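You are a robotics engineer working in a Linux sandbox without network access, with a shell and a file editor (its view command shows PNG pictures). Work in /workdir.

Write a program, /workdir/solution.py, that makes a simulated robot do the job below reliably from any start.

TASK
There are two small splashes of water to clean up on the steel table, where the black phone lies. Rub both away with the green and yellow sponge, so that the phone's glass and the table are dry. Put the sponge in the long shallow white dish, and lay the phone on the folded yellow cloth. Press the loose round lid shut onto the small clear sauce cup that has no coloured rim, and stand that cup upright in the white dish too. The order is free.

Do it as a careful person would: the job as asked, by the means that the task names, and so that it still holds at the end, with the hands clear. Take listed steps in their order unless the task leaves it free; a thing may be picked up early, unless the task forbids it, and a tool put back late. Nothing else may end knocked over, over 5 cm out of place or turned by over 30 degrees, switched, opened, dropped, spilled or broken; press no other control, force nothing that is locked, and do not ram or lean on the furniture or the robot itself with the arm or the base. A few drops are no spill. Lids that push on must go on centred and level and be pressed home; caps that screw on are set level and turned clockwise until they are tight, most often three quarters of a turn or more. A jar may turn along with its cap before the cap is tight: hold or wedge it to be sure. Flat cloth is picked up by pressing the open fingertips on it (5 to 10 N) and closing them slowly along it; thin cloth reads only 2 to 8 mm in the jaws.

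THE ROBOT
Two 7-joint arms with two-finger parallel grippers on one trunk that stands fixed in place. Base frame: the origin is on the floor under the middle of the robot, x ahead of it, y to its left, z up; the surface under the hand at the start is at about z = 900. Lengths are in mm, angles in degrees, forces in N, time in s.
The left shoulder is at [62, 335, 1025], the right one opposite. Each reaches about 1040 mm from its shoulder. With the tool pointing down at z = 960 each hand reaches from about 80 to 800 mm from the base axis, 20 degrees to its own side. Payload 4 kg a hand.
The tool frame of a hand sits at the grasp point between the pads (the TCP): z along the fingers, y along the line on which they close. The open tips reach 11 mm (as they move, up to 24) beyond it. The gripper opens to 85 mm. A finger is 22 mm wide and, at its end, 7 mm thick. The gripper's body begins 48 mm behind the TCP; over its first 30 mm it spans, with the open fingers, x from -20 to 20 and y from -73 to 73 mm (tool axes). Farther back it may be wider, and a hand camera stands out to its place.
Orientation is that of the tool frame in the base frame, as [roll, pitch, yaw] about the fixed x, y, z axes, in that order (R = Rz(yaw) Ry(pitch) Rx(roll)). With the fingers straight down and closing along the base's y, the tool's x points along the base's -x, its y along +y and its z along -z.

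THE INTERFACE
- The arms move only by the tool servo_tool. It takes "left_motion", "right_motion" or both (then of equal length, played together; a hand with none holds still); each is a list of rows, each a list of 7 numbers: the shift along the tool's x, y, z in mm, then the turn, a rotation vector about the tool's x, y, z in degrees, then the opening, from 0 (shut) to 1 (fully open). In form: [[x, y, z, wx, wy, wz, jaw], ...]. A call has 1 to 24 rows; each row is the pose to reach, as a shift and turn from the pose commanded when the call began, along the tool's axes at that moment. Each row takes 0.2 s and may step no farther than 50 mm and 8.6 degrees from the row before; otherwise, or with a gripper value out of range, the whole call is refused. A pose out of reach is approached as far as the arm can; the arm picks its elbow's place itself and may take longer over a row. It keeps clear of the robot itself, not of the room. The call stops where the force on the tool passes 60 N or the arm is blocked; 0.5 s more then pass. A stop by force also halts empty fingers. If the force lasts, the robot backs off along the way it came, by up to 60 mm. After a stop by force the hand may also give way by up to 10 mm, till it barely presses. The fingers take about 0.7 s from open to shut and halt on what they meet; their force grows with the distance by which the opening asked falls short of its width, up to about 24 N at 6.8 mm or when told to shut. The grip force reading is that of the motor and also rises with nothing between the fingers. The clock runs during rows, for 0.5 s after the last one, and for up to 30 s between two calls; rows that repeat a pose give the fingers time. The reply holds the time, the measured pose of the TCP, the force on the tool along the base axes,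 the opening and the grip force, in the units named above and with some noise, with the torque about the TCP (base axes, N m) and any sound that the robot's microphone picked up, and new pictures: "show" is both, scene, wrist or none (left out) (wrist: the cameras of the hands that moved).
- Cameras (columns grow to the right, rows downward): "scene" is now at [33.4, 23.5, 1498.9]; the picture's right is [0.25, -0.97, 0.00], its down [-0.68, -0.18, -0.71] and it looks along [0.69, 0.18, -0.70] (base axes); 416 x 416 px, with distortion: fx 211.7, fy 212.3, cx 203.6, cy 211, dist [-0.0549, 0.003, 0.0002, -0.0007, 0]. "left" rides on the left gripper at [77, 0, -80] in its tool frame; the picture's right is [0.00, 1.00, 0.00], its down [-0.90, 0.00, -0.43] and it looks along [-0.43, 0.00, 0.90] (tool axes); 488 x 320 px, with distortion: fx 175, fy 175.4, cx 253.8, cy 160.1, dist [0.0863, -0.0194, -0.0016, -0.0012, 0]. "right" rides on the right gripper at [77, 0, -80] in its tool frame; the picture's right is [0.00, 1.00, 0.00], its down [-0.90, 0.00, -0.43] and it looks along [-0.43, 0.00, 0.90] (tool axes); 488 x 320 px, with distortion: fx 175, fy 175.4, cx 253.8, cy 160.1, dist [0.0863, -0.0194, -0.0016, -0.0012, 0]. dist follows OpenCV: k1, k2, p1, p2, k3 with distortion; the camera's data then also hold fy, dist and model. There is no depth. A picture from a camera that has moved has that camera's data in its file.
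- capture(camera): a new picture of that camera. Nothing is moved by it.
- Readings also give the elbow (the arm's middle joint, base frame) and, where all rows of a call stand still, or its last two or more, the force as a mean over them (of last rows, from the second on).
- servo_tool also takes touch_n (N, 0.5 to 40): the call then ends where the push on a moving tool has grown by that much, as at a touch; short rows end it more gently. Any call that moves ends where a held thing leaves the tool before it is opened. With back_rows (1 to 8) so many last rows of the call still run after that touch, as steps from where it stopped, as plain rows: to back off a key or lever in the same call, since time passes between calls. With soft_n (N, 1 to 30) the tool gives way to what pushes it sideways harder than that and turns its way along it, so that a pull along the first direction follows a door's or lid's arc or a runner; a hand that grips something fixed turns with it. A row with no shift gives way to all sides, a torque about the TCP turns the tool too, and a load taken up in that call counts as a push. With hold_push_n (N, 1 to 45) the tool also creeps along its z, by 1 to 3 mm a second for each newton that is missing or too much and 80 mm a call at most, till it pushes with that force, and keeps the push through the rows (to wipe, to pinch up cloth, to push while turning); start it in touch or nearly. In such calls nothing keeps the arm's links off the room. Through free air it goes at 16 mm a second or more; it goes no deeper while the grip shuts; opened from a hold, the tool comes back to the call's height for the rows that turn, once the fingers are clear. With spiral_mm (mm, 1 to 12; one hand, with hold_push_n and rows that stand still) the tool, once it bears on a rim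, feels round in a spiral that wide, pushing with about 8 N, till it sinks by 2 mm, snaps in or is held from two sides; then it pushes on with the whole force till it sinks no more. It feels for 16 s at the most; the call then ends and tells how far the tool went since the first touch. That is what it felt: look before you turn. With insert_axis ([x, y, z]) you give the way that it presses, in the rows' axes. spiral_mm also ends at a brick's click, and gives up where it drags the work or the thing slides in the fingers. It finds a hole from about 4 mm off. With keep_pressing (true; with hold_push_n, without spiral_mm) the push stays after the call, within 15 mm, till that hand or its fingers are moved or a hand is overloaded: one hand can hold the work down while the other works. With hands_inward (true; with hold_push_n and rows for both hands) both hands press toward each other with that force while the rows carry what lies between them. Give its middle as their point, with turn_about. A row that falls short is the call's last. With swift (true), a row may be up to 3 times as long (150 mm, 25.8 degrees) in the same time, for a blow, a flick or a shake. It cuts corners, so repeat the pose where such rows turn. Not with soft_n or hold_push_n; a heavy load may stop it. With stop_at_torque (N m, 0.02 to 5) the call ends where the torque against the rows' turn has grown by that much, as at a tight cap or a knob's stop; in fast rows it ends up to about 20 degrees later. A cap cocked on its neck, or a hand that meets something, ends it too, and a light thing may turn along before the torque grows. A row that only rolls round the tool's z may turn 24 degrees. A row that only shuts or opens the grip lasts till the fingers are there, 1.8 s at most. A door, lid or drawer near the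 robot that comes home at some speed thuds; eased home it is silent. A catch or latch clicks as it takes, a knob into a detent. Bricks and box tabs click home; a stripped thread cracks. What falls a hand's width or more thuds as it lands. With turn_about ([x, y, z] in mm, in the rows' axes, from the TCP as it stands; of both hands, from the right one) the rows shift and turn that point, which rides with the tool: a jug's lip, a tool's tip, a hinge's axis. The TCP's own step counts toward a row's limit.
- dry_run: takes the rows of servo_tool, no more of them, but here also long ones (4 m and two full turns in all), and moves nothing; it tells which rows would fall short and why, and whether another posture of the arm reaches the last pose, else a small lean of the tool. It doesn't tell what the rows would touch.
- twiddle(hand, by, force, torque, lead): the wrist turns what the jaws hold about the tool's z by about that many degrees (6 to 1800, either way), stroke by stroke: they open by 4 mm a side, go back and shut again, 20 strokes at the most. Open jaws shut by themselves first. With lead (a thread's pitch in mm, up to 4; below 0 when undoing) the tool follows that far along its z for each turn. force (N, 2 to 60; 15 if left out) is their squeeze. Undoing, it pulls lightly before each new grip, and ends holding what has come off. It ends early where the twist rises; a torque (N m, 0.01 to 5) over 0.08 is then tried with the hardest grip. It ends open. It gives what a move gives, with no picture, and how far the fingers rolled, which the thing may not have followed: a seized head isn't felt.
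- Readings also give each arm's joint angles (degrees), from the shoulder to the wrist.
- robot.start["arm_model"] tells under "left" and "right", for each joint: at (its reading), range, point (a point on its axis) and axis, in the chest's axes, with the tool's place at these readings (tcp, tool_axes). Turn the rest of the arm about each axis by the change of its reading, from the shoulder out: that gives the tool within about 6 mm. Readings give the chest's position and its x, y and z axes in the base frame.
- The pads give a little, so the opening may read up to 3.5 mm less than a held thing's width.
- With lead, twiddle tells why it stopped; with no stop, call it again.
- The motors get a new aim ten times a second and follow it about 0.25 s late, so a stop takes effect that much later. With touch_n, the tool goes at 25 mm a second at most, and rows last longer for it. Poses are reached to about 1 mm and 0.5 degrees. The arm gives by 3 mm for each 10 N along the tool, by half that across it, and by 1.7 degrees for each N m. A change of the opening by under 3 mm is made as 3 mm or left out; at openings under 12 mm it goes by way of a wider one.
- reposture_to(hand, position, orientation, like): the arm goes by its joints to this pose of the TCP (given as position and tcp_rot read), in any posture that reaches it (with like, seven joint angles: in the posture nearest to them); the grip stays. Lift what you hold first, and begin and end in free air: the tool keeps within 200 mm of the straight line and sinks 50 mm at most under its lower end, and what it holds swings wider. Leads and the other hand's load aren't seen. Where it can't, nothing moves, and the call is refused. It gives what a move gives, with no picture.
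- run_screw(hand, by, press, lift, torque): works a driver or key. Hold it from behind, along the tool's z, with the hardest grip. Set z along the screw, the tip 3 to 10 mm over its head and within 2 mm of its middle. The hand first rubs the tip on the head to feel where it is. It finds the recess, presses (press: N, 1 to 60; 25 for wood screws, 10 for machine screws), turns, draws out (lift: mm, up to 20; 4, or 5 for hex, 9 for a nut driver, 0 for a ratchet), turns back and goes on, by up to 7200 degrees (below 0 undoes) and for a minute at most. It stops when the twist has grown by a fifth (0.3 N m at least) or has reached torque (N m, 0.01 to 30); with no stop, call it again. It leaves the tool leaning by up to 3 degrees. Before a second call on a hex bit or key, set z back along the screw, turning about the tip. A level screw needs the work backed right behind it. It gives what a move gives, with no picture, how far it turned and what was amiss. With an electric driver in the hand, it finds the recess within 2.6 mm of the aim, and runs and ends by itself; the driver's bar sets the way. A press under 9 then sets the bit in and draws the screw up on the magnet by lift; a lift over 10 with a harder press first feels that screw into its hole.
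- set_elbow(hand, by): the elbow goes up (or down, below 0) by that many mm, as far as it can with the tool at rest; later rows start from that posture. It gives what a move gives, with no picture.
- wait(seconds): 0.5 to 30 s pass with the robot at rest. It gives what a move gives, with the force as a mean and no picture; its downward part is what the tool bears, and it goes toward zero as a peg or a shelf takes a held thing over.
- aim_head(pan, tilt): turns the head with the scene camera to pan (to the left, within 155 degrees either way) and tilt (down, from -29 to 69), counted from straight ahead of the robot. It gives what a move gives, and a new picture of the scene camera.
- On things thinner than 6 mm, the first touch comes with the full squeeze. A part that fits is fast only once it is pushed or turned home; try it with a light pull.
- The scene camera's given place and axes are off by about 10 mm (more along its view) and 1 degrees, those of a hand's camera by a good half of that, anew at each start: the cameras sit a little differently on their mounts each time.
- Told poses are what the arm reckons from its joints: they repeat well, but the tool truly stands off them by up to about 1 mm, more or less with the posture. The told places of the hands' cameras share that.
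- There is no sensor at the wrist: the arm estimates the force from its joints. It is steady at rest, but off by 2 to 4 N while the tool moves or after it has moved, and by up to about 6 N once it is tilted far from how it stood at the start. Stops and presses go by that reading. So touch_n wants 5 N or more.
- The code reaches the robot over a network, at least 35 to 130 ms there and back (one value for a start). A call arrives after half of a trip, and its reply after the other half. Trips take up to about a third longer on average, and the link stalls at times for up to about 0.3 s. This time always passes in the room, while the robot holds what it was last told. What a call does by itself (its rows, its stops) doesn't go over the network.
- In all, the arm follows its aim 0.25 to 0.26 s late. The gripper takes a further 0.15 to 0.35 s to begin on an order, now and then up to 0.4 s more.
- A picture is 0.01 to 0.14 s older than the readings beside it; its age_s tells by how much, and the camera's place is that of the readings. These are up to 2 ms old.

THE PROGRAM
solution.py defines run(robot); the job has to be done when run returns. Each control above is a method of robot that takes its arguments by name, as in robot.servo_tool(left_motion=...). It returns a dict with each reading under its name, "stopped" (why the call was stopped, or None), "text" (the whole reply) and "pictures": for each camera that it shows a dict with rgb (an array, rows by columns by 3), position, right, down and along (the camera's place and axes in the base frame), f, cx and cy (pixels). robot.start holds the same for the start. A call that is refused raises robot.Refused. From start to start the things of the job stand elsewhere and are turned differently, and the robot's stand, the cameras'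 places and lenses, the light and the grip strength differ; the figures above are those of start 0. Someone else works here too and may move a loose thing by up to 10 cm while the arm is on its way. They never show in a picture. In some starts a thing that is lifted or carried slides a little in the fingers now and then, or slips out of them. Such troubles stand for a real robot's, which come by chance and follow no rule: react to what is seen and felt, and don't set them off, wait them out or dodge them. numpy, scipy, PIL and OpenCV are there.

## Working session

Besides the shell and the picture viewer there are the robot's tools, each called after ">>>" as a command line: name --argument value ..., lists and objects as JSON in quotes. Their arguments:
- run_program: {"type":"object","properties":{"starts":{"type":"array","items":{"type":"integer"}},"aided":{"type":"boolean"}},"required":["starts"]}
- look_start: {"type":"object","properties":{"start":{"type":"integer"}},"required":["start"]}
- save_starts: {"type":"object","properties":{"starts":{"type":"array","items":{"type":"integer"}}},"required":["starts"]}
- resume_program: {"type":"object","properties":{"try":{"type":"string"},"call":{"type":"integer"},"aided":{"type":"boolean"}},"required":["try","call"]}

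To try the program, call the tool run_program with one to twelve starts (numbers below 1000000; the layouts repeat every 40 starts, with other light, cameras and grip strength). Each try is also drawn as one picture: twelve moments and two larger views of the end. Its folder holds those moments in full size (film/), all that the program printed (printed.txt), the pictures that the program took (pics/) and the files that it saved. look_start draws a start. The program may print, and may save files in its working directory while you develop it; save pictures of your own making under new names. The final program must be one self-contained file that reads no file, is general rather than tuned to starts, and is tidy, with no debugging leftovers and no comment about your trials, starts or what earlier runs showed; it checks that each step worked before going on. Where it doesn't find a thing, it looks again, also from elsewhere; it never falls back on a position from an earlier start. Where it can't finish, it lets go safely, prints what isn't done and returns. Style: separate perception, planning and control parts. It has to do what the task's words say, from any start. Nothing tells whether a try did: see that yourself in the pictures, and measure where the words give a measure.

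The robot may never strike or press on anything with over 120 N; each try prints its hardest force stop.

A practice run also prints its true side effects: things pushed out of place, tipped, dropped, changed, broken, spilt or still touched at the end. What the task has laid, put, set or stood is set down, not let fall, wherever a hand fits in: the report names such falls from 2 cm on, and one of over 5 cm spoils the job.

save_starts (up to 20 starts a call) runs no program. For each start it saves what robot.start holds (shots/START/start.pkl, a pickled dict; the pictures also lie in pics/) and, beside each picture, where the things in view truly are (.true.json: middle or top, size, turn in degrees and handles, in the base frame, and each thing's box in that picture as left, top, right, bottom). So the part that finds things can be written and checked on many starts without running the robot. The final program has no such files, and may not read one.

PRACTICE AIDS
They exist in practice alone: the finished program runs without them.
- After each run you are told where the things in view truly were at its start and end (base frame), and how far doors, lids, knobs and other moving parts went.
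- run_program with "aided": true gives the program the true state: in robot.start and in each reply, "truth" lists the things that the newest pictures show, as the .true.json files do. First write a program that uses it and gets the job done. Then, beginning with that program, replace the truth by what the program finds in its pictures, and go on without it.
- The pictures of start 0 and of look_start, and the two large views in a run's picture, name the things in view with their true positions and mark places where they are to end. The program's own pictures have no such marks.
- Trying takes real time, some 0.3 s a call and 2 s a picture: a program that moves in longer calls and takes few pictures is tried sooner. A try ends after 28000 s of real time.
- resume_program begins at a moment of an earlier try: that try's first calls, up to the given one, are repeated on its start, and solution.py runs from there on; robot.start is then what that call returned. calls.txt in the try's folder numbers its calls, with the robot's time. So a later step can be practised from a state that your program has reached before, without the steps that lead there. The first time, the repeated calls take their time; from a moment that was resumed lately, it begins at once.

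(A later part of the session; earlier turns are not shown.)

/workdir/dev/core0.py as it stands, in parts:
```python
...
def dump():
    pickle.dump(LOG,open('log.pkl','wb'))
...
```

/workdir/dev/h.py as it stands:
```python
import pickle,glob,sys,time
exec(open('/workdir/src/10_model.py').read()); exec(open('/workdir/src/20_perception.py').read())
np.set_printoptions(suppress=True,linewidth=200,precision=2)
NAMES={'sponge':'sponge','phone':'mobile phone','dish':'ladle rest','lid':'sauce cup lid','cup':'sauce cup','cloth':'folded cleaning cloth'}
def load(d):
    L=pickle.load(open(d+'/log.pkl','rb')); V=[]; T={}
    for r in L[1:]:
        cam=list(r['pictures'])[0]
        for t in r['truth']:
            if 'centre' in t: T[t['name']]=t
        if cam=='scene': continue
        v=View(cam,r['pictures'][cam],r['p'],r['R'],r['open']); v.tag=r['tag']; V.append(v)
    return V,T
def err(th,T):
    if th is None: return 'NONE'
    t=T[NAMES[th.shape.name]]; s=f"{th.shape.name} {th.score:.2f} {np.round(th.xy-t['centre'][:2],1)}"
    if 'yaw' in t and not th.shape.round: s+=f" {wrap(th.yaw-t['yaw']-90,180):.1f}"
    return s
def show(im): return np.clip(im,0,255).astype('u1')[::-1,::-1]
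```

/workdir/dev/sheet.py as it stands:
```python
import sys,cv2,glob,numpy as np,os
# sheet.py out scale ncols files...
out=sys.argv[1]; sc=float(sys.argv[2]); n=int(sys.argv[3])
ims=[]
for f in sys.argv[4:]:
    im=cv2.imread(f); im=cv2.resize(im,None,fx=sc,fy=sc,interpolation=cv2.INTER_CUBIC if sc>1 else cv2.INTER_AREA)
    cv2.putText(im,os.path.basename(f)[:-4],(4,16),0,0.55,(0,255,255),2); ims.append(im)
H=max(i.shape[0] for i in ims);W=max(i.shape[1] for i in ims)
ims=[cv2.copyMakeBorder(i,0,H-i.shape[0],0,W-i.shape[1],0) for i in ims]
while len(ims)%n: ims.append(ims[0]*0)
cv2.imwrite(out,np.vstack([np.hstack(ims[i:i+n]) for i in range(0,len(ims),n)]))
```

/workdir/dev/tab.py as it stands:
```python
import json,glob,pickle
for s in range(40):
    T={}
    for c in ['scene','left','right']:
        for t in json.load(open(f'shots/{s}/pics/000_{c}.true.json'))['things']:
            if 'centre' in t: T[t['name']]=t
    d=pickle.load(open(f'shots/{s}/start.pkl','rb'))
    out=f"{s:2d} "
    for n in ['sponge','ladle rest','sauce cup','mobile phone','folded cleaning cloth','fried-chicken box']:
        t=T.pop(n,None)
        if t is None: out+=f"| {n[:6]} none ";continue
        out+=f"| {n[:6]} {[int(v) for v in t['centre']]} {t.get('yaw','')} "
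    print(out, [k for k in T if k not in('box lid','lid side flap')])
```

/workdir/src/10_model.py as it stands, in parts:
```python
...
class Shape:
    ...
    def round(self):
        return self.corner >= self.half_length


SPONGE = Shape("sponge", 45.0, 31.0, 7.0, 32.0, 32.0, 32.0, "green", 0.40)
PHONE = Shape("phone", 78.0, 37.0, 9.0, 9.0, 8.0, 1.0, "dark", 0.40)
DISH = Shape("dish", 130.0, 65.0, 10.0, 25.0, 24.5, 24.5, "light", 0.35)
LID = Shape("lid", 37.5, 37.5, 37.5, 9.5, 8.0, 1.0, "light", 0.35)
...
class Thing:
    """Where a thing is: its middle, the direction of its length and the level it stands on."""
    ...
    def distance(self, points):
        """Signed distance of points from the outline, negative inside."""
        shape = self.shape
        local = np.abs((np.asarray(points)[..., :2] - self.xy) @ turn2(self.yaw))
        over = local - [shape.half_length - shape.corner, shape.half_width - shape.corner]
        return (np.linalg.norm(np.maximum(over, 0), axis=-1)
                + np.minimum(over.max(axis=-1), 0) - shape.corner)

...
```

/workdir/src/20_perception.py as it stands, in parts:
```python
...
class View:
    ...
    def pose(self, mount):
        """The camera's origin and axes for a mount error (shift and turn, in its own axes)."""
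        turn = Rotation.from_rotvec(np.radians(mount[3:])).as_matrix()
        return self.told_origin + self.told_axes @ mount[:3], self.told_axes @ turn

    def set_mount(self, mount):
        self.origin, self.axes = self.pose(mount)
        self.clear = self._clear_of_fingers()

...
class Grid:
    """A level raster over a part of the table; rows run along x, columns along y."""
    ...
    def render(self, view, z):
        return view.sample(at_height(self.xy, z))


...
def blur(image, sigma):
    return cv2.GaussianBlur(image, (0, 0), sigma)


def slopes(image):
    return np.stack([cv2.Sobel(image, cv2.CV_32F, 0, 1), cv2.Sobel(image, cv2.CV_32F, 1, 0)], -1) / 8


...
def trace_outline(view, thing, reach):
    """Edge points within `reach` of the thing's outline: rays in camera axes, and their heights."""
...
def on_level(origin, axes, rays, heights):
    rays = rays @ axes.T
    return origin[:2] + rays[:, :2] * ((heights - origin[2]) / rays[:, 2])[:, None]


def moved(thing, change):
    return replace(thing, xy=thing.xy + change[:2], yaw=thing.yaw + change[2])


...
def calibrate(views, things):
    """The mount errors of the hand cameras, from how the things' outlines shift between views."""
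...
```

```bash
cd /workdir; cat dev/e8.py; cat dev/e7.py | head -80; python dev/tab.py | head -60; ls runs/009_start0 runs/009_start0/pics
```

```text
def run(robot):
    L=Arm(robot,'left'); R=Arm(robot,'right'); R.jaw=45/85
    V=tool_rot(11,10)
    def ph(tag=''):
        r=snap(robot,'right',tag); t=tr(r,'mobile phone'); print(tag,t); return t
    u=np.array([-math.sin(math.radians(19)),math.cos(math.radians(19)),0])
    c=np.array([776,-189,0.])
    for z in [941,938,935]:
        R.go(c+[0,0,970],V); R.go(c+[0,0,z],V,step=5); R.say('on phone')
        P=[(c+[0,0,z]+u*30*math.sin(a),V) for a in np.arange(1,16)*2*math.pi/12]
        R.send(P); R.say('wipe')
        R.go(R.cp+[0,0,30],V); t=ph()
        R.go(np.array([776,-189,970.]),V)
    V=tool_rot(0)
    look=lambda tag:(R.go([400,-20,1000],tool_rot(0,25)),snap(robot,'right',tag))
    look('before')
    R.go([520,-20,960],V); R.go([520,-20,927],V,step=5); R.say('press'); robot.wait(seconds=3)
    R.go([520,-20,960],V); look('after')
    R.go([520,60,960],V); R.go([520,60,935],V,step=5); R.grip(85,2); R.go([520,60,1000],V)
    print(tr(snap(robot,'right'),'sponge'))
    # pull the phone
    R.go([700,-200,1000],tool_rot(19,22)); t=ph('pre')
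    h=t['yaw']; n=np.array([math.cos(math.radians(h)),math.sin(math.radians(h)),0]); V=tool_rot(h,22)
    c=np.array(t['centre']); p=tcp_for(c+n*(37+14),h,22,85,902.5,dx=0)
    R.go(p+[0,0,30],V); R.go(p,V,step=5); R.say('hook'); ph('hook')
    R.go(p-n*100,V,step=10); R.say('pulled'); t=ph('pulled')
    R.go(R.cp+n*8,V); R.go(R.cp+[0,0,60],V); t=ph()
    h=t['yaw']-90; V=tool_rot(h,32); p=tcp_for(t['centre'],h,32,74,901,dx=3)
    R.go(p+[0,0,70],V); R.go(p+[0,0,15],V); R.go(p,V,step=4); R.say('down'); ph('down')
    R.grip(60,2); R.say('grip'); ph('grip'); R.go(p+[0,0,60],V,step=8); R.say('lift'); ph('lift')
    V=tool_rot(35,32); p=tcp_for([780,155],35,32,74,901,dx=3)
    R.go(p+[0,0,60],V,step=25,turn=5); R.say('over'); ph('over')
    R.go(p+[0,0,5],V,step=2,touch_n=5); R.say('touch'); ph('touch')
    R.grip(85,2); R.say('open'); ph('open'); R.go(R.cp+[-20,-15,60],V,step=8); ph('end'); print(tr(LOG[-1],'folded cleaning cloth'))
    dump()
def run(robot):
    L=Arm(robot,'left'); R=Arm(robot,'right'); R.jaw=74/85
    V=tool_rot(22,28)
    def st():
        r=snap(robot,'right'); a,b=tr(r,'sauce cup lid'),tr(r,'sauce cup'); return a,b
    for off in [(8,0),(0,7),(-6,0),(0,-5),(4,0),(0,4),(-3,0),(0,2)]:
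        R.go([R.cp[0],R.cp[1],963],V,step=5)
        a,b=st(); d=np.array(b['centre'][:2])+off-np.array(a['centre'][:2])
        R.go(R.cp+[d[0],d[1],0],V); a,b=st()
        o=np.array(a['centre'][:2])-b['centre'][:2]
        R.go(R.cp+[0,0,-22],V,step=1,touch_n=5); z=R.p[2]; ex=extra(R.last)[1:]
        a,b=st(); print(off,o,'touch',z,a['centre'],a['tilt'],b['centre'],b['tilt'],ex)
        R.go(R.cp+[0,0,-13],V,step=0.8); ex=extra(R.last)
        a,b=st(); print('   push',R.p[2],R.F,a['centre'],a['tilt'],b['centre'],b['tilt'],ex)
        if ex: break
 0 | sponge [489, 93, 916]  | ladle  [548, 311, 912] 27.0 | sauce  [674, -34, 920] 93.0 | mobile [781, -188, 904] 19.0 | folded [780, 155, 910] -90.0 | fried- [699, -465, 987] 80.0  []
 1 | sponge [378, -36, 916]  | ladle  [433, 408, 912] -92.0 | sauce  [469, 79, 920] -149.0 | mobile [700, -194, 904] -64.0 | folded [680, 155, 910] -90.0 | fried- none  []
 2 | sponge [569, 0, 916]  | ladle  [550, 200, 912] 0.0 | sauce  [703, -61, 920] -64.0 | mobile [800, -194, 904] -64.0 | folded [749, 156, 910] 1.0 | fried- [699, -465, 987] 80.0  []
 3 | sponge [457, -74, 916]  | ladle  [521, 157, 912] -10.0 | sauce  [611, -239, 920] 93.0 | mobile [750, -244, 904] -64.0 | folded [730, 105, 910] -90.0 | fried- none  ['rice meal box', 'sauce cup lid']
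 4 | sponge [494, -27, 916]  | ladle  [532, 210, 912] 20.0 | sauce  [717, -119, 920] 160.0 | mobile [800, -244, 904] -64.0 | folded [780, 105, 910] -90.0 | fried- none  ['rice meal box']
 5 | sponge [435, -34, 916]  | ladle  [523, 186, 912] -176.0 | sauce  [671, 6, 920] -1.0 | mobile [750, -194, 904] -64.0 | folded [730, 155, 910] -90.0 | fried- none  ['sauce cup lid', 'rice meal box']
 6 | sponge [581, -14, 916]  | ladle  [547, 382, 912] -79.0 | sauce  [698, -61, 920] 75.0 | mobile [800, -194, 904] -64.0 | folded [780, 155, 910] -90.0 | fried- none  []
 7 | sponge [457, -35, 916]  | ladle  [488, 246, 912] 154.0 | sauce  [627, -41, 920] 100.0 | mobile [750, -194, 904] -64.0 | folded [730, 155, 910] -90.0 | fried- none  ['rice meal box']
 8 | sponge [444, -82, 916]  | ladle  [489, 326, 912] -147.0 | sauce  [592, -110, 920] 88.0 | mobile [750, -244, 904] -64.0 | folded [730, 105, 910] -90.0 | fried- none  []
 9 | sponge [447, -34, 916]  | ladle  [469, 235, 912] 12.0 | sauce  [669, -47, 920] -149.0 | mobile [732, -201, 904] 179.0 | folded [751, 155, 910] 87.0 | fried- none  ['rice meal box']
10 | sponge [594, -25, 916]  | ladle  [559, 283, 912] -178.0 | sauce  [718, -32, 920] -10.0 | mobile [800, -194, 904] -64.0 | folded [780, 155, 910] -90.0 | fried- [699, -465, 987] 80.0  []
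11 | sponge [542, -28, 916]  | ladle  [580, 417, 912] -179.0 | sauce  [650, -20, 920] -90.0 | mobile [750, -194, 904] -64.0 | folded [725, 136, 910] -72.0 | fried- none  []
12 | sponge [532, -48, 916]  | ladle  [471, 205, 912] -157.0 | sauce  [687, -100, 920] -174.0 | mobile [750, -244, 904] -64.0 | folded [743, 98, 910] -76.0 | fried- none  []
13 | sponge [481, 96, 916]  | ladle  [448, 346, 912] 2.0 | sauce  [614, -39, 920] 120.0 | mobile [750, -194, 904] -64.0 | folded [730, 155, 910] -90.0 | fried- [649, -465, 987] 80.0  ['rice meal box', 'sauce cup lid']
14 | sponge [436, 16, 916]  | ladle  [471, 240, 912] 2.0 | sauce  [689, 37, 920] -98.0 | mobile [750, -144, 904] -64.0 | folded [715, 208, 910] -168.0 | fried- [508, -556, 959] -67.0  ['sauce cup lid']
15 | sponge [465, -50, 916]  | ladle  [500, 194, 912] 1.0 | sauce  [674, -116, 920] 29.0 | mobile [750, -244, 904] -64.0 | folded [730, 105, 910] -90.0 | fried- [649, -515, 987] 80.0  ['sauce cup lid']
16 | sponge [469, 60, 916]  | ladle  [419, 285, 912] 5.0 | sauce  [549, -64, 920] 103.0 | mobile [700, -244, 904] -64.0 | folded [680, 105, 910] -90.0 | fried- none  []
17 | sponge [384, 33, 916]  | ladle  [420, 320, 912] -1.0 | sauce  [636, -22, 920] -105.0 | mobile [700, -144, 904] -64.0 | folded [680, 205, 910] -90.0 | fried- [604, -500, 982] 54.0  ['rice meal box', 'sauce cup lid']
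18 | sponge [484, -33, 916]  | ladle  [479, 237, 912] -10.0 | sauce  [646, -68, 920] -88.0 | mobile [750, -194, 904] -64.0 | folded [681, 148, 910] 12.0 | fried- none  ['rice meal box']
19 | sponge [416, -29, 916]  | ladle  [420, 186, 912] 173.0 | sauce  [557, -55, 920] -3.0 | mobile [700, -244, 904] -64.0 | folded [655, 104, 910] 100.0 | fried- [599, -515, 987] 80.0  ['rice meal box', 'sauce cup lid', 'crumpled wrapper']
20 | sponge [476, 7, 916]  | ladle  [509, 398, 912] 136.0 | sauce  [653, -103, 920] -51.0 | mobile [750, -244, 904] -64.0 | folded [748, 102, 910] 17.0 | fried- [649, -515, 987] 80.0  ['sauce cup lid']
21 | sponge [481, 16, 916]  | ladle  [500, 250, 912] 0.0 | sauce  [631, -2, 920] -50.0 | mobile [750, -144, 904] -64.0 | folded [691, 199, 910] -85.0 | fried- none  ['rice meal box']
22 | sponge [476, 43, 916]  | ladle  [481, 417, 912] -159.0 | sauce  [610, -93, 920] -102.0 | mobile [750, -194, 904] -64.0 | folded [730, 155, 910] -90.0 | fried- none  []
23 | sponge [434, 35, 916]  | ladle  [492, 322, 912] -21.0 | sauce  [604, 12, 920] -178.0 | mobile [750, -144, 904] -64.0 | folded [746, 203, 910] 101.0 | fried- [649, -415, 987] 80.0  ['sauce cup lid']
24 | sponge [411, -57, 916]  | ladle  [471, 273, 912] 12.0 | sauce  [588, -54, 920] 53.0 | mobile [700, -244, 904] -64.0 | folded [680, 105, 910] -90.0 | fried- none  ['rice meal box', 'sauce cup lid']
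25 | sponge [459, 149, 916]  | ladle  [505, 387, 912] -67.0 | sauce  [651, -39, 920] 50.0 | mobile [750, -194, 904] -64.0 | folded [730, 155, 910] -90.0 | fried- none  []
26 | sponge [434, 73, 916]  | ladle  [437, 332, 912] -1.0 | sauce  [575, 55, 920] -89.0 | mobile [750, -144, 904] -64.0 | folded [730, 205, 910] -90.0 | fried- [649, -415, 987] 80.0  ['sauce cup lid']
27 | sponge [600, 46, 916]  | ladle  [501, 358, 912] -172.0 | sauce  [724, -43, 920] 17.0 | mobile [801, -206, 904] -179.0 | folded [788, 146, 910] -176.0 | fried- none  []
28 | sponge [549, -82, 916]  | ladle  [608, 197, 912] 178.0 | sauce  [650, -94, 920] -112.0 | mobile [800, -244, 904] -64.0 | folded [798, 112, 910] 7.0 | fried- none  ['rice meal box']
29 | sponge [435, 3, 916]  | ladle  [437, 221, 912] 1.0 | sauce  [643, -65, 920] 148.0 | mobile [750, -194, 904] -64.0 | folded [699, 155, 910] -135.0 | fried- [649, -465, 987] 80.0  ['sauce cup lid', 'rice meal box']
30 | sponge [556, 205, 916]  | ladle  [522, 408, 912] 168.0 | sauce  [593, 31, 920] 128.0 | mobile [732, -147, 904] -1.0 | folded [730, 205, 910] -90.0 | fried- none  []
31 | sponge [410, -24, 916]  | ladle  [450, 200, 912] 0.0 | sauce  [621, -58, 920] -120.0 | mobile [700, -194, 904] -64.0 | folded [680, 155, 910] -90.0 | fried- none  []
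32 | sponge [433, -24, 916]  | ladle  [470, 265, 912] 6.0 | sauce  [671, -51, 920] 0.0 | mobile [750, -194, 904] -64.0 | folded [674, 136, 910] 91.0 | fried- none  ['rice meal box']
33 | sponge [540, -10, 916]  | ladle  [524, 221, 912] -12.0 | sauce  [655, -61, 920] 70.0 | mobile [800, -194, 904] -64.0 | folded [755, 142, 910] 111.0 | fried- none  []
34 | sponge [454, 150, 916]  | ladle  [489, 427, 912] 66.0 | sauce  [669, -13, 920] 175.0 | mobile [750, -144, 904] -64.0 | folded [755, 206, 910] -172.0 | fried- none  []
35 | sponge [494, 105, 916]  | ladle  [507, 444, 912] 46.0 | sauce  [674, -52, 920] -3.0 | mobile [750, -194, 904] -64.0 | folded [708, 148, 910] 11.0 | fried- [649, -465, 987] 80.0  ['sauce cup lid']
36 | sponge [531, -22, 916]  | ladle  [500, 200, 912] 0.0 | sauce  [649, 1, 920] -105.0 | mobile [750, -194, 904] -64.0 | folded [730, 155, 910] -90.0 | fried- [649, -465, 987] 80.0  ['rice meal box', 'sauce cup lid']
37 | sponge [399, -38, 916]  | ladle  [430, 253, 912] 6.0 | sauce  [595, -108, 920] 123.0 | mobile [701, -184, 904] 3.0 | folded [656, 140, 910] 3.0 | fried- none  ['rice meal box', 'sauce cup lid']
38 | sponge [485, 42, 916]  | ladle  [485, 481, 912] 164.0 | sauce  [366, 32, 920] -86.0 | mobile [696, -163, 904] 164.0 | folded [647, 215, 910] 75.0 | fried- [599, -415, 987] 80.0  ['rice meal box']
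39 | sponge [456, -1, 916]  | ladle  [502, 239, 912] -3.0 | sauce  [609, -21, 920] -54.0 | mobile [750, -194, 904] -64.0 | folded [706, 144, 910] 105.0 | fried- none  ['rice meal box']
runs/009_start0:
calls.txt
film
film.png
log.pkl
pics
printed.txt
solution.py

runs/009_start0/pics:
000_left.json
000_left.png
000_right.json
000_right.png
000_scene.json
000_scene.png
007_scene.json
007_scene.png
009_right.json
009_right.png
011_right.json
011_right.png
014_right.json
014_right.png
016_right.json
016_right.png
018_right.json
018_right.png
021_right.json
021_right.png
023_right.json
023_right.png
025_right.json
025_right.png
028_right.json
028_right.png
033_left.json
033_left.png
035_left.json
035_left.png
037_left.json
037_left.png
040_left.json
040_left.png
042_left.json
042_left.png
044_left.json
044_left.png
047_left.json
047_left.png
```

View /workdir/start0/pics/000_scene.png

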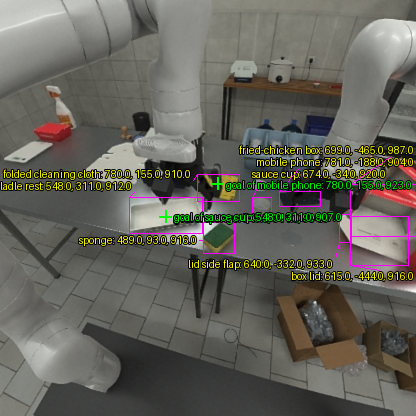

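```bash
cd /workdir; python dev/sheet.py dev/v.png 1 3 runs/009_start0/pics/0{09,11,14,16,18,21,23,25,28,33,35,37}_*.png; cat runs/009_start0/calls.txt | head -60
```

```text
1 3.3 s servo_tool
2 6.3 s servo_tool
3 9.7 s servo_tool
4 12.7 s servo_tool
5 13.8 s aim_head
6 16.0 s servo_tool
7 16.1 s capture
8 17.7 s servo_tool
9 17.7 s capture
10 19.7 s servo_tool
11 19.8 s capture
12 21.7 s servo_tool
13 21.7 s capture
14 23.7 s servo_tool
15 23.8 s capture
16 25.9 s servo_tool
17 26.0 s capture
18 28.1 s servo_tool
19 28.2 s capture
20 29.6 s servo_tool
21 29.6 s capture
22 32.0 s servo_tool
23 32.0 s capture
24 34.0 s servo_tool
25 36.9 s servo_tool
26 38.3 s servo_tool
27 38.3 s capture
28 40.6 s servo_tool
29 40.7 s capture
30 42.7 s servo_tool
31 42.7 s capture
32 45.5 s servo_tool
33 45.6 s capture
34 47.6 s servo_tool
35 47.6 s capture
36 49.9 s servo_tool
37 50.0 s capture
38 52.1 s servo_tool
39 52.2 s capture
```

View /workdir/dev/v.png

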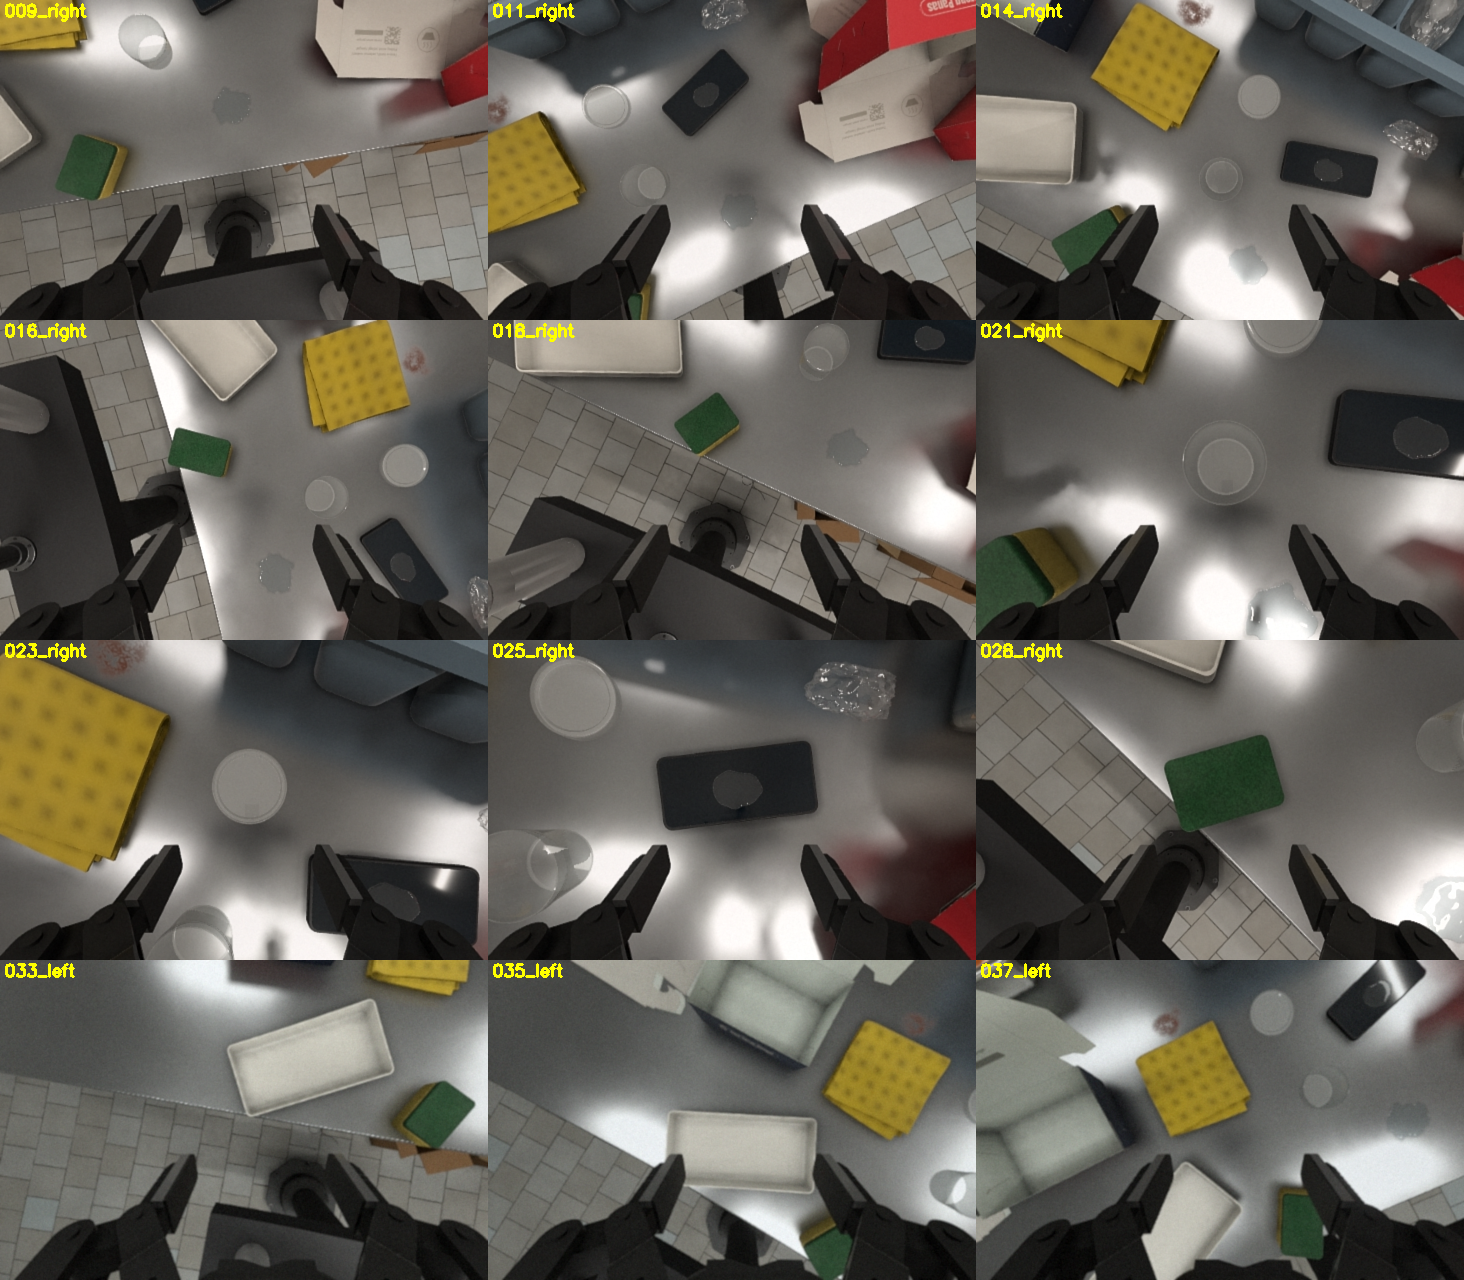

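```bash
cd /workdir; python - <<'E'
import glob,json,collections
C=collections.defaultdict(list)
for f in glob.glob('shots/*/pics/*.true.json'):
    d=json.load(open(f))
    d=d if isinstance(d,list) else d.get('things',d)
    for t in d:
        if 'centre' in t: C[t['name']].append((t['centre'],t.get('size')))
        else: C[t['name']+'*'].append((list(t.keys()),None))
for k,v in C.items(): print(k,len(v),v[0])
E
cat > dev/t2.py <<'E'
from h import *
# calibrate against the truth, with a focal scale, to see whether the lens data are exact
for d in sorted(glob.glob('../runs/009_*')):
    V,T=load(d)
    things=[]
    for s in (SPONGE,PHONE,DISH,LID):
        t=T[NAMES[s.name]]; things.append(Thing(s,np.array(t['centre'][:2],float),t.get('yaw',0)+90))
    M=calibrate(V,things)
    for v in V: v.set_mount(M[v.hand])
    edges=[(v,i,trace_outline(v,t,3.0)) for v in V for i,t in enumerate(things)]
    edges=[e for e in edges if len(e[2][1])>30]
    def mis(x,usef):
        m={'left':x[:7],'right':x[7:14]}; ch=x[14:].reshape(-1,4); P=[]
        for v,i,(rays,h) in edges:
            r=rays.copy(); r[:,2]*=1+m[v.hand][6]*usef/100
            P.append(moved(things[i],ch[i]).distance(on_level(*v.pose(m[v.hand][:6]),r,h))-ch[i][3])
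        return np.concatenate(P+[x*0.02])
    for usef in (0,1):
        x=np.zeros(14+16); x[:6]=M['left']; x[7:13]=M['right']
        r=least_squares(mis,x,args=(usef,),loss='cauchy',f_scale=0.7,max_nfev=20)
        print(d[-8:],usef,'L',r.x[:7],'R',r.x[7:14],'cost',round(r.cost),'mad',np.median(abs(r.fun)).round(2))
    print('     ',r.x[14:].reshape(-1,4).round(1).tolist())
E
cd dev; time python t2.py
```

```text
sponge 120 ([457.0, -74.0, 916.0], None)
ladle rest* 120 (['name', 'top', 'size', 'yaw'], None)
sauce cup 120 ([611.0, -239.0, 920.0], [70.0, 70.0, 39.0])
ladle rest 120 ([521.0, 157.0, 912.0], [130.0, 260.0, 25.0])
mobile phone 120 ([750.0, -244.0, 904.0], [74.0, 156.0, 9.0])
folded cleaning cloth 120 ([730.0, 105.0, 910.0], [161.0, 168.0, 20.0])
lid side flap 186 ([824.0, 225.0, 1016.0], None)
rice meal box 54 ([735.0, 345.0, 929.0], [212.0, 139.0, 57.0])
sauce cup lid 45 ([780.0, -70.0, 905.0], [78.0, 78.0, 10.0])
box lid 114 ([821.0, 348.0, 1025.0], None)
fried-chicken box 54 ([649.0, -415.0, 987.0], [196.0, 123.0, 63.0])
crumpled wrapper 3 ([792.0, -325.0, 911.0], [85.0, 50.0, 22.0])
9_start0 0 L [-4.23  1.86 -3.09  0.31 -0.41  0.25 -0.  ] R [ 3.98 -3.04  1.2   0.42  0.29 -0.07 -0.  ] cost 470 mad 0.35
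9_start0 1 L [-3.93  2.8  -6.95  0.45 -0.48  0.21  1.42] R [ 3.8  -3.72  2.9   0.32  0.3  -0.1  -0.66] cost 441 mad 0.3
      [[-1.1, 0.0, 1.1, 0.1], [-0.2, 0.9, -0.3, -0.7], [-0.7, 0.5, -0.3, 0.6], [0.4, 0.6, 0.0, -0.2]]
9_start1 0 L [ 1.64  7.51 -5.24  0.59 -1.29  0.54 -0.  ] R [ 5.85  6.88 -9.51 -0.28  0.02  0.47 -0.  ] cost 310 mad 0.32
9_start1 1 L [ 1.68  7.66 -8.78  0.61 -1.32  0.55  1.14] R [ 5.72  6.2  -8.3  -0.4   0.03  0.45 -0.52] cost 298 mad 0.3
      [[0.5, -0.5, -0.6, 0.7], [-0.4, -1.2, -0.1, -0.8], [0.1, -0.4, -0.3, 0.9], [0.1, -1.1, -0.0, 0.1]]
_start13 0 L [-4.01 -3.02  7.32 -0.11 -0.31  0.68 -0.  ] R [-2.95  5.3   2.24  0.24  0.26 -0.36 -0.  ] cost 486 mad 0.34
_start13 1 L [-4.1  -3.15  1.93 -0.1  -0.3   0.68  1.89] R [-3.01  4.89  3.69  0.18  0.27 -0.36 -0.52] cost 424 mad 0.29
      [[0.0, 0.0, 2.0, -0.5], [0.1, 1.0, -0.1, -0.6], [-0.8, -0.2, 0.3, 0.4], [0.1, 0.6, -0.0, -0.1]]
9_start3 0 L [-4.98 -3.2  -3.93  0.81  0.46 -0.04  0.  ] R [-0.95  2.53 -1.72 -0.75  0.33  0.19  0.  ] cost 416 mad 0.27
9_start3 1 L [-5.03 -3.16 -4.35  0.82  0.46 -0.04  0.15] R [-0.93  2.43 -1.29 -0.77  0.33  0.19 -0.16] cost 414 mad 0.27
      [[0.1, 0.3, 1.7, 0.7], [-0.2, -0.5, 0.1, -0.7], [-0.9, -0.6, -0.0, 0.6], [-0.1, -0.5, -0.0, -0.1]]
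9_start4 0 L [ 3.02  2.83  0.48  0.3   0.11 -0.44 -0.  ] R [ 5.84  2.3  10.69 -0.28  0.26 -0.68 -0.  ] cost 541 mad 0.36
9_start4 1 L [ 2.23  3.49 -2.67  0.41  0.2  -0.5   1.19] R [ 6.    1.61 11.57 -0.36  0.24 -0.7  -0.47] cost 512 mad 0.38
      [[-0.2, 1.2, 3.5, -0.3], [0.6, 0.3, -0.1, -0.8], [-0.1, 0.4, 0.5, 0.8], [1.4, 0.4, -0.0, -0.0]]
9_start8 0 L [ 0.28 -4.81 -4.15 -0.46 -0.03  0.22 -0.  ] R [  5.31  -3.12 -19.62   0.13  -0.48   0.09   0.  ] cost 440 mad 0.34
9_start8 1 L [ 0.08 -4.57 -7.39 -0.42  0.    0.2   1.14] R [  5.33  -3.55 -18.36   0.05  -0.49   0.07  -0.5 ] cost 408 mad 0.33
      [[0.8, -0.3, -7.3, 0.5], [0.5, -1.1, 0.1, -0.9], [0.4, -0.5, 0.0, 0.8], [0.7, -1.0, 0.0, 0.1]]
real	1m40.695s
user	1m59.184s
sys	0m4.772s
```

```bash
cd /workdir; fs=""; for i in $(seq 0 39); do fs="$fs shots/$i/pics/000_left.png"; done; python dev/sheet.py dev/v.png 0.5 6 $fs
```

```text
(no output)
```

View /workdir/dev/v.png

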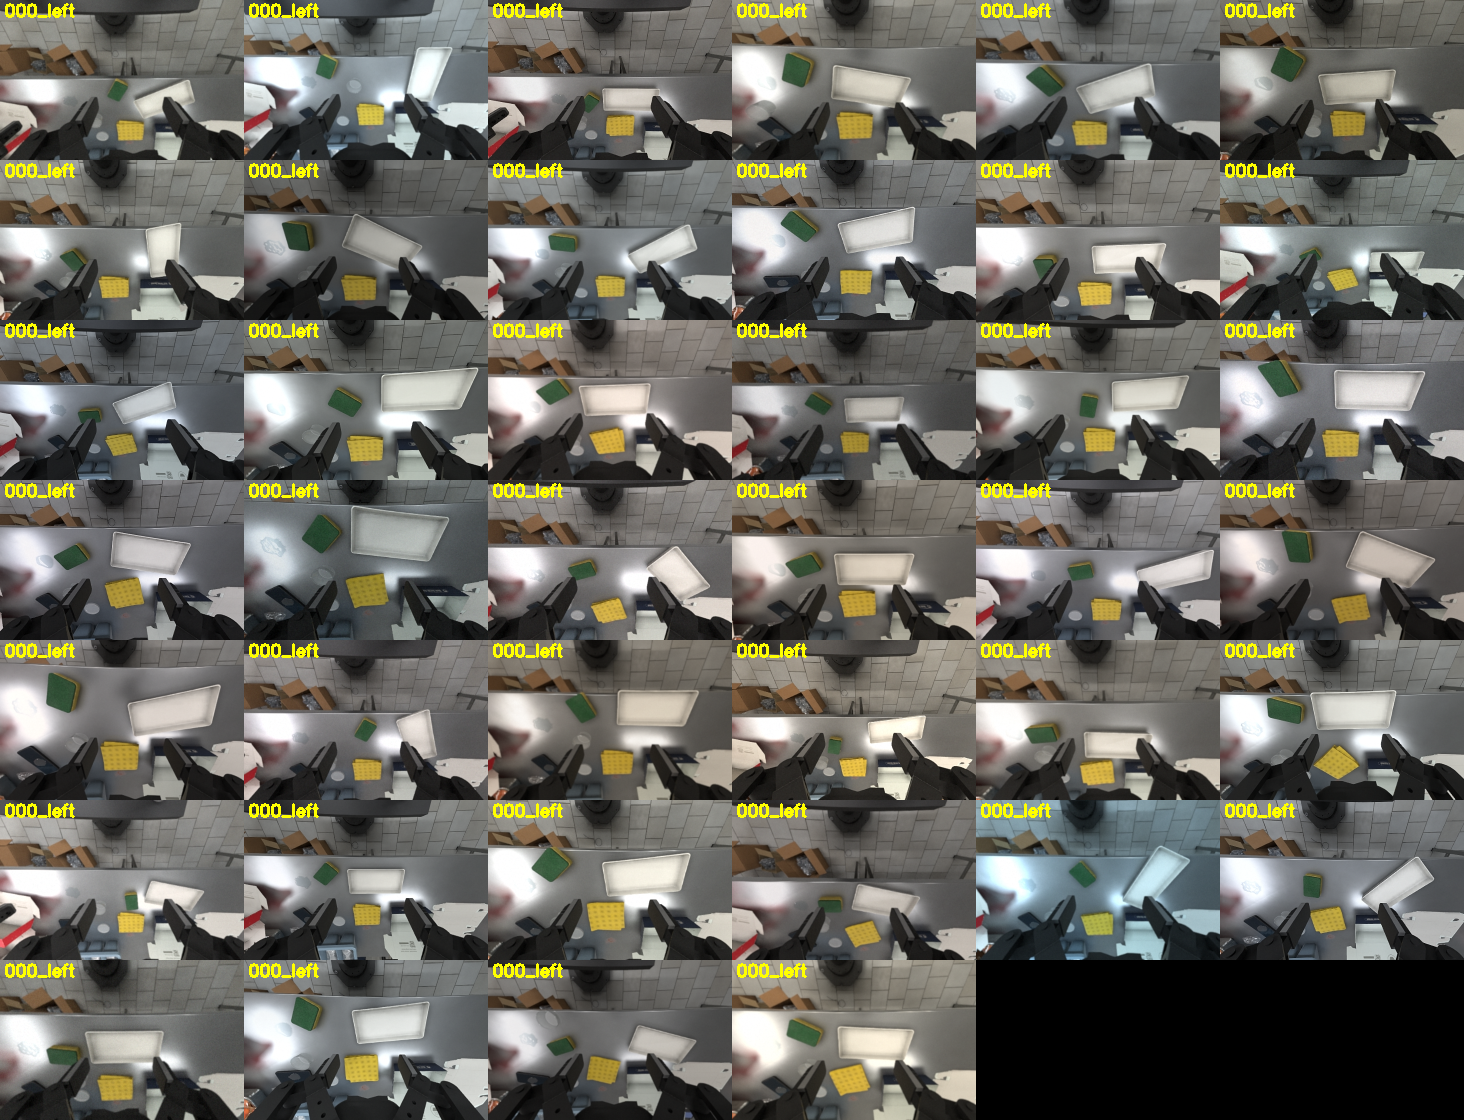

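```bash
cd /workdir/dev; cat > t3.py <<'E'
from h import *
import os
rows=[]
for d in sorted(glob.glob('../runs/009_*')):
    V,T=load(d); S=[v for v in V if v.tag=='survey']
    things=[Thing(s,np.array(T[NAMES[s.name]]['centre'][:2],float),T[NAMES[s.name]].get('yaw',0)+90) for s in (PHONE,DISH,LID)]
    if os.path.exists(d+'/m.pkl'): M=pickle.load(open(d+'/m.pkl','rb'))
    else: M=calibrate(S,things); pickle.dump(M,open(d+'/m.pkl','wb'))
    for v in V: v.set_mount(M[v.hand])
    G=Grid((330,930,-400,300),2.0)
    C=[];W=[];E=[];Lg=[]
    for v in S:
        c,s=G.render(v,900.5); l=np.log(c+10)
        g=np.median(np.log(v.rgb[v.clear>0]+10.),axis=0); l=l-g.astype('f4')
        w=(l[...,1]+l[...,2])/2-l[...,0]
        w=blur(w,1.0); 
        L=l.mean(-1)
        e=np.linalg.norm(slopes(blur(L,0.7)-blur(L,2.0)),axis=-1)
        W.append(np.where(s,w,np.nan)); E.append(np.where(s,e,np.nan)); C.append(np.where(s[...,None],l,np.nan))
    import warnings; warnings.simplefilter('ignore')
    c=np.nanmedian(C,0); w=np.nanmedian(W,0); e=np.nanmedian(E,0)
    rows.append(np.vstack([show(np.nan_to_num(np.exp(c)*120))[...,::-1],np.dstack([show(np.nan_to_num(128+w*1500))]*3),np.dstack([show(np.nan_to_num(e*20000))]*3)]))
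cv2.imwrite('v.png',np.hstack(rows[:5]))
E
time python t3.py
```

```text
real	0m55.797s
user	0m56.690s
sys	0m6.274s
```

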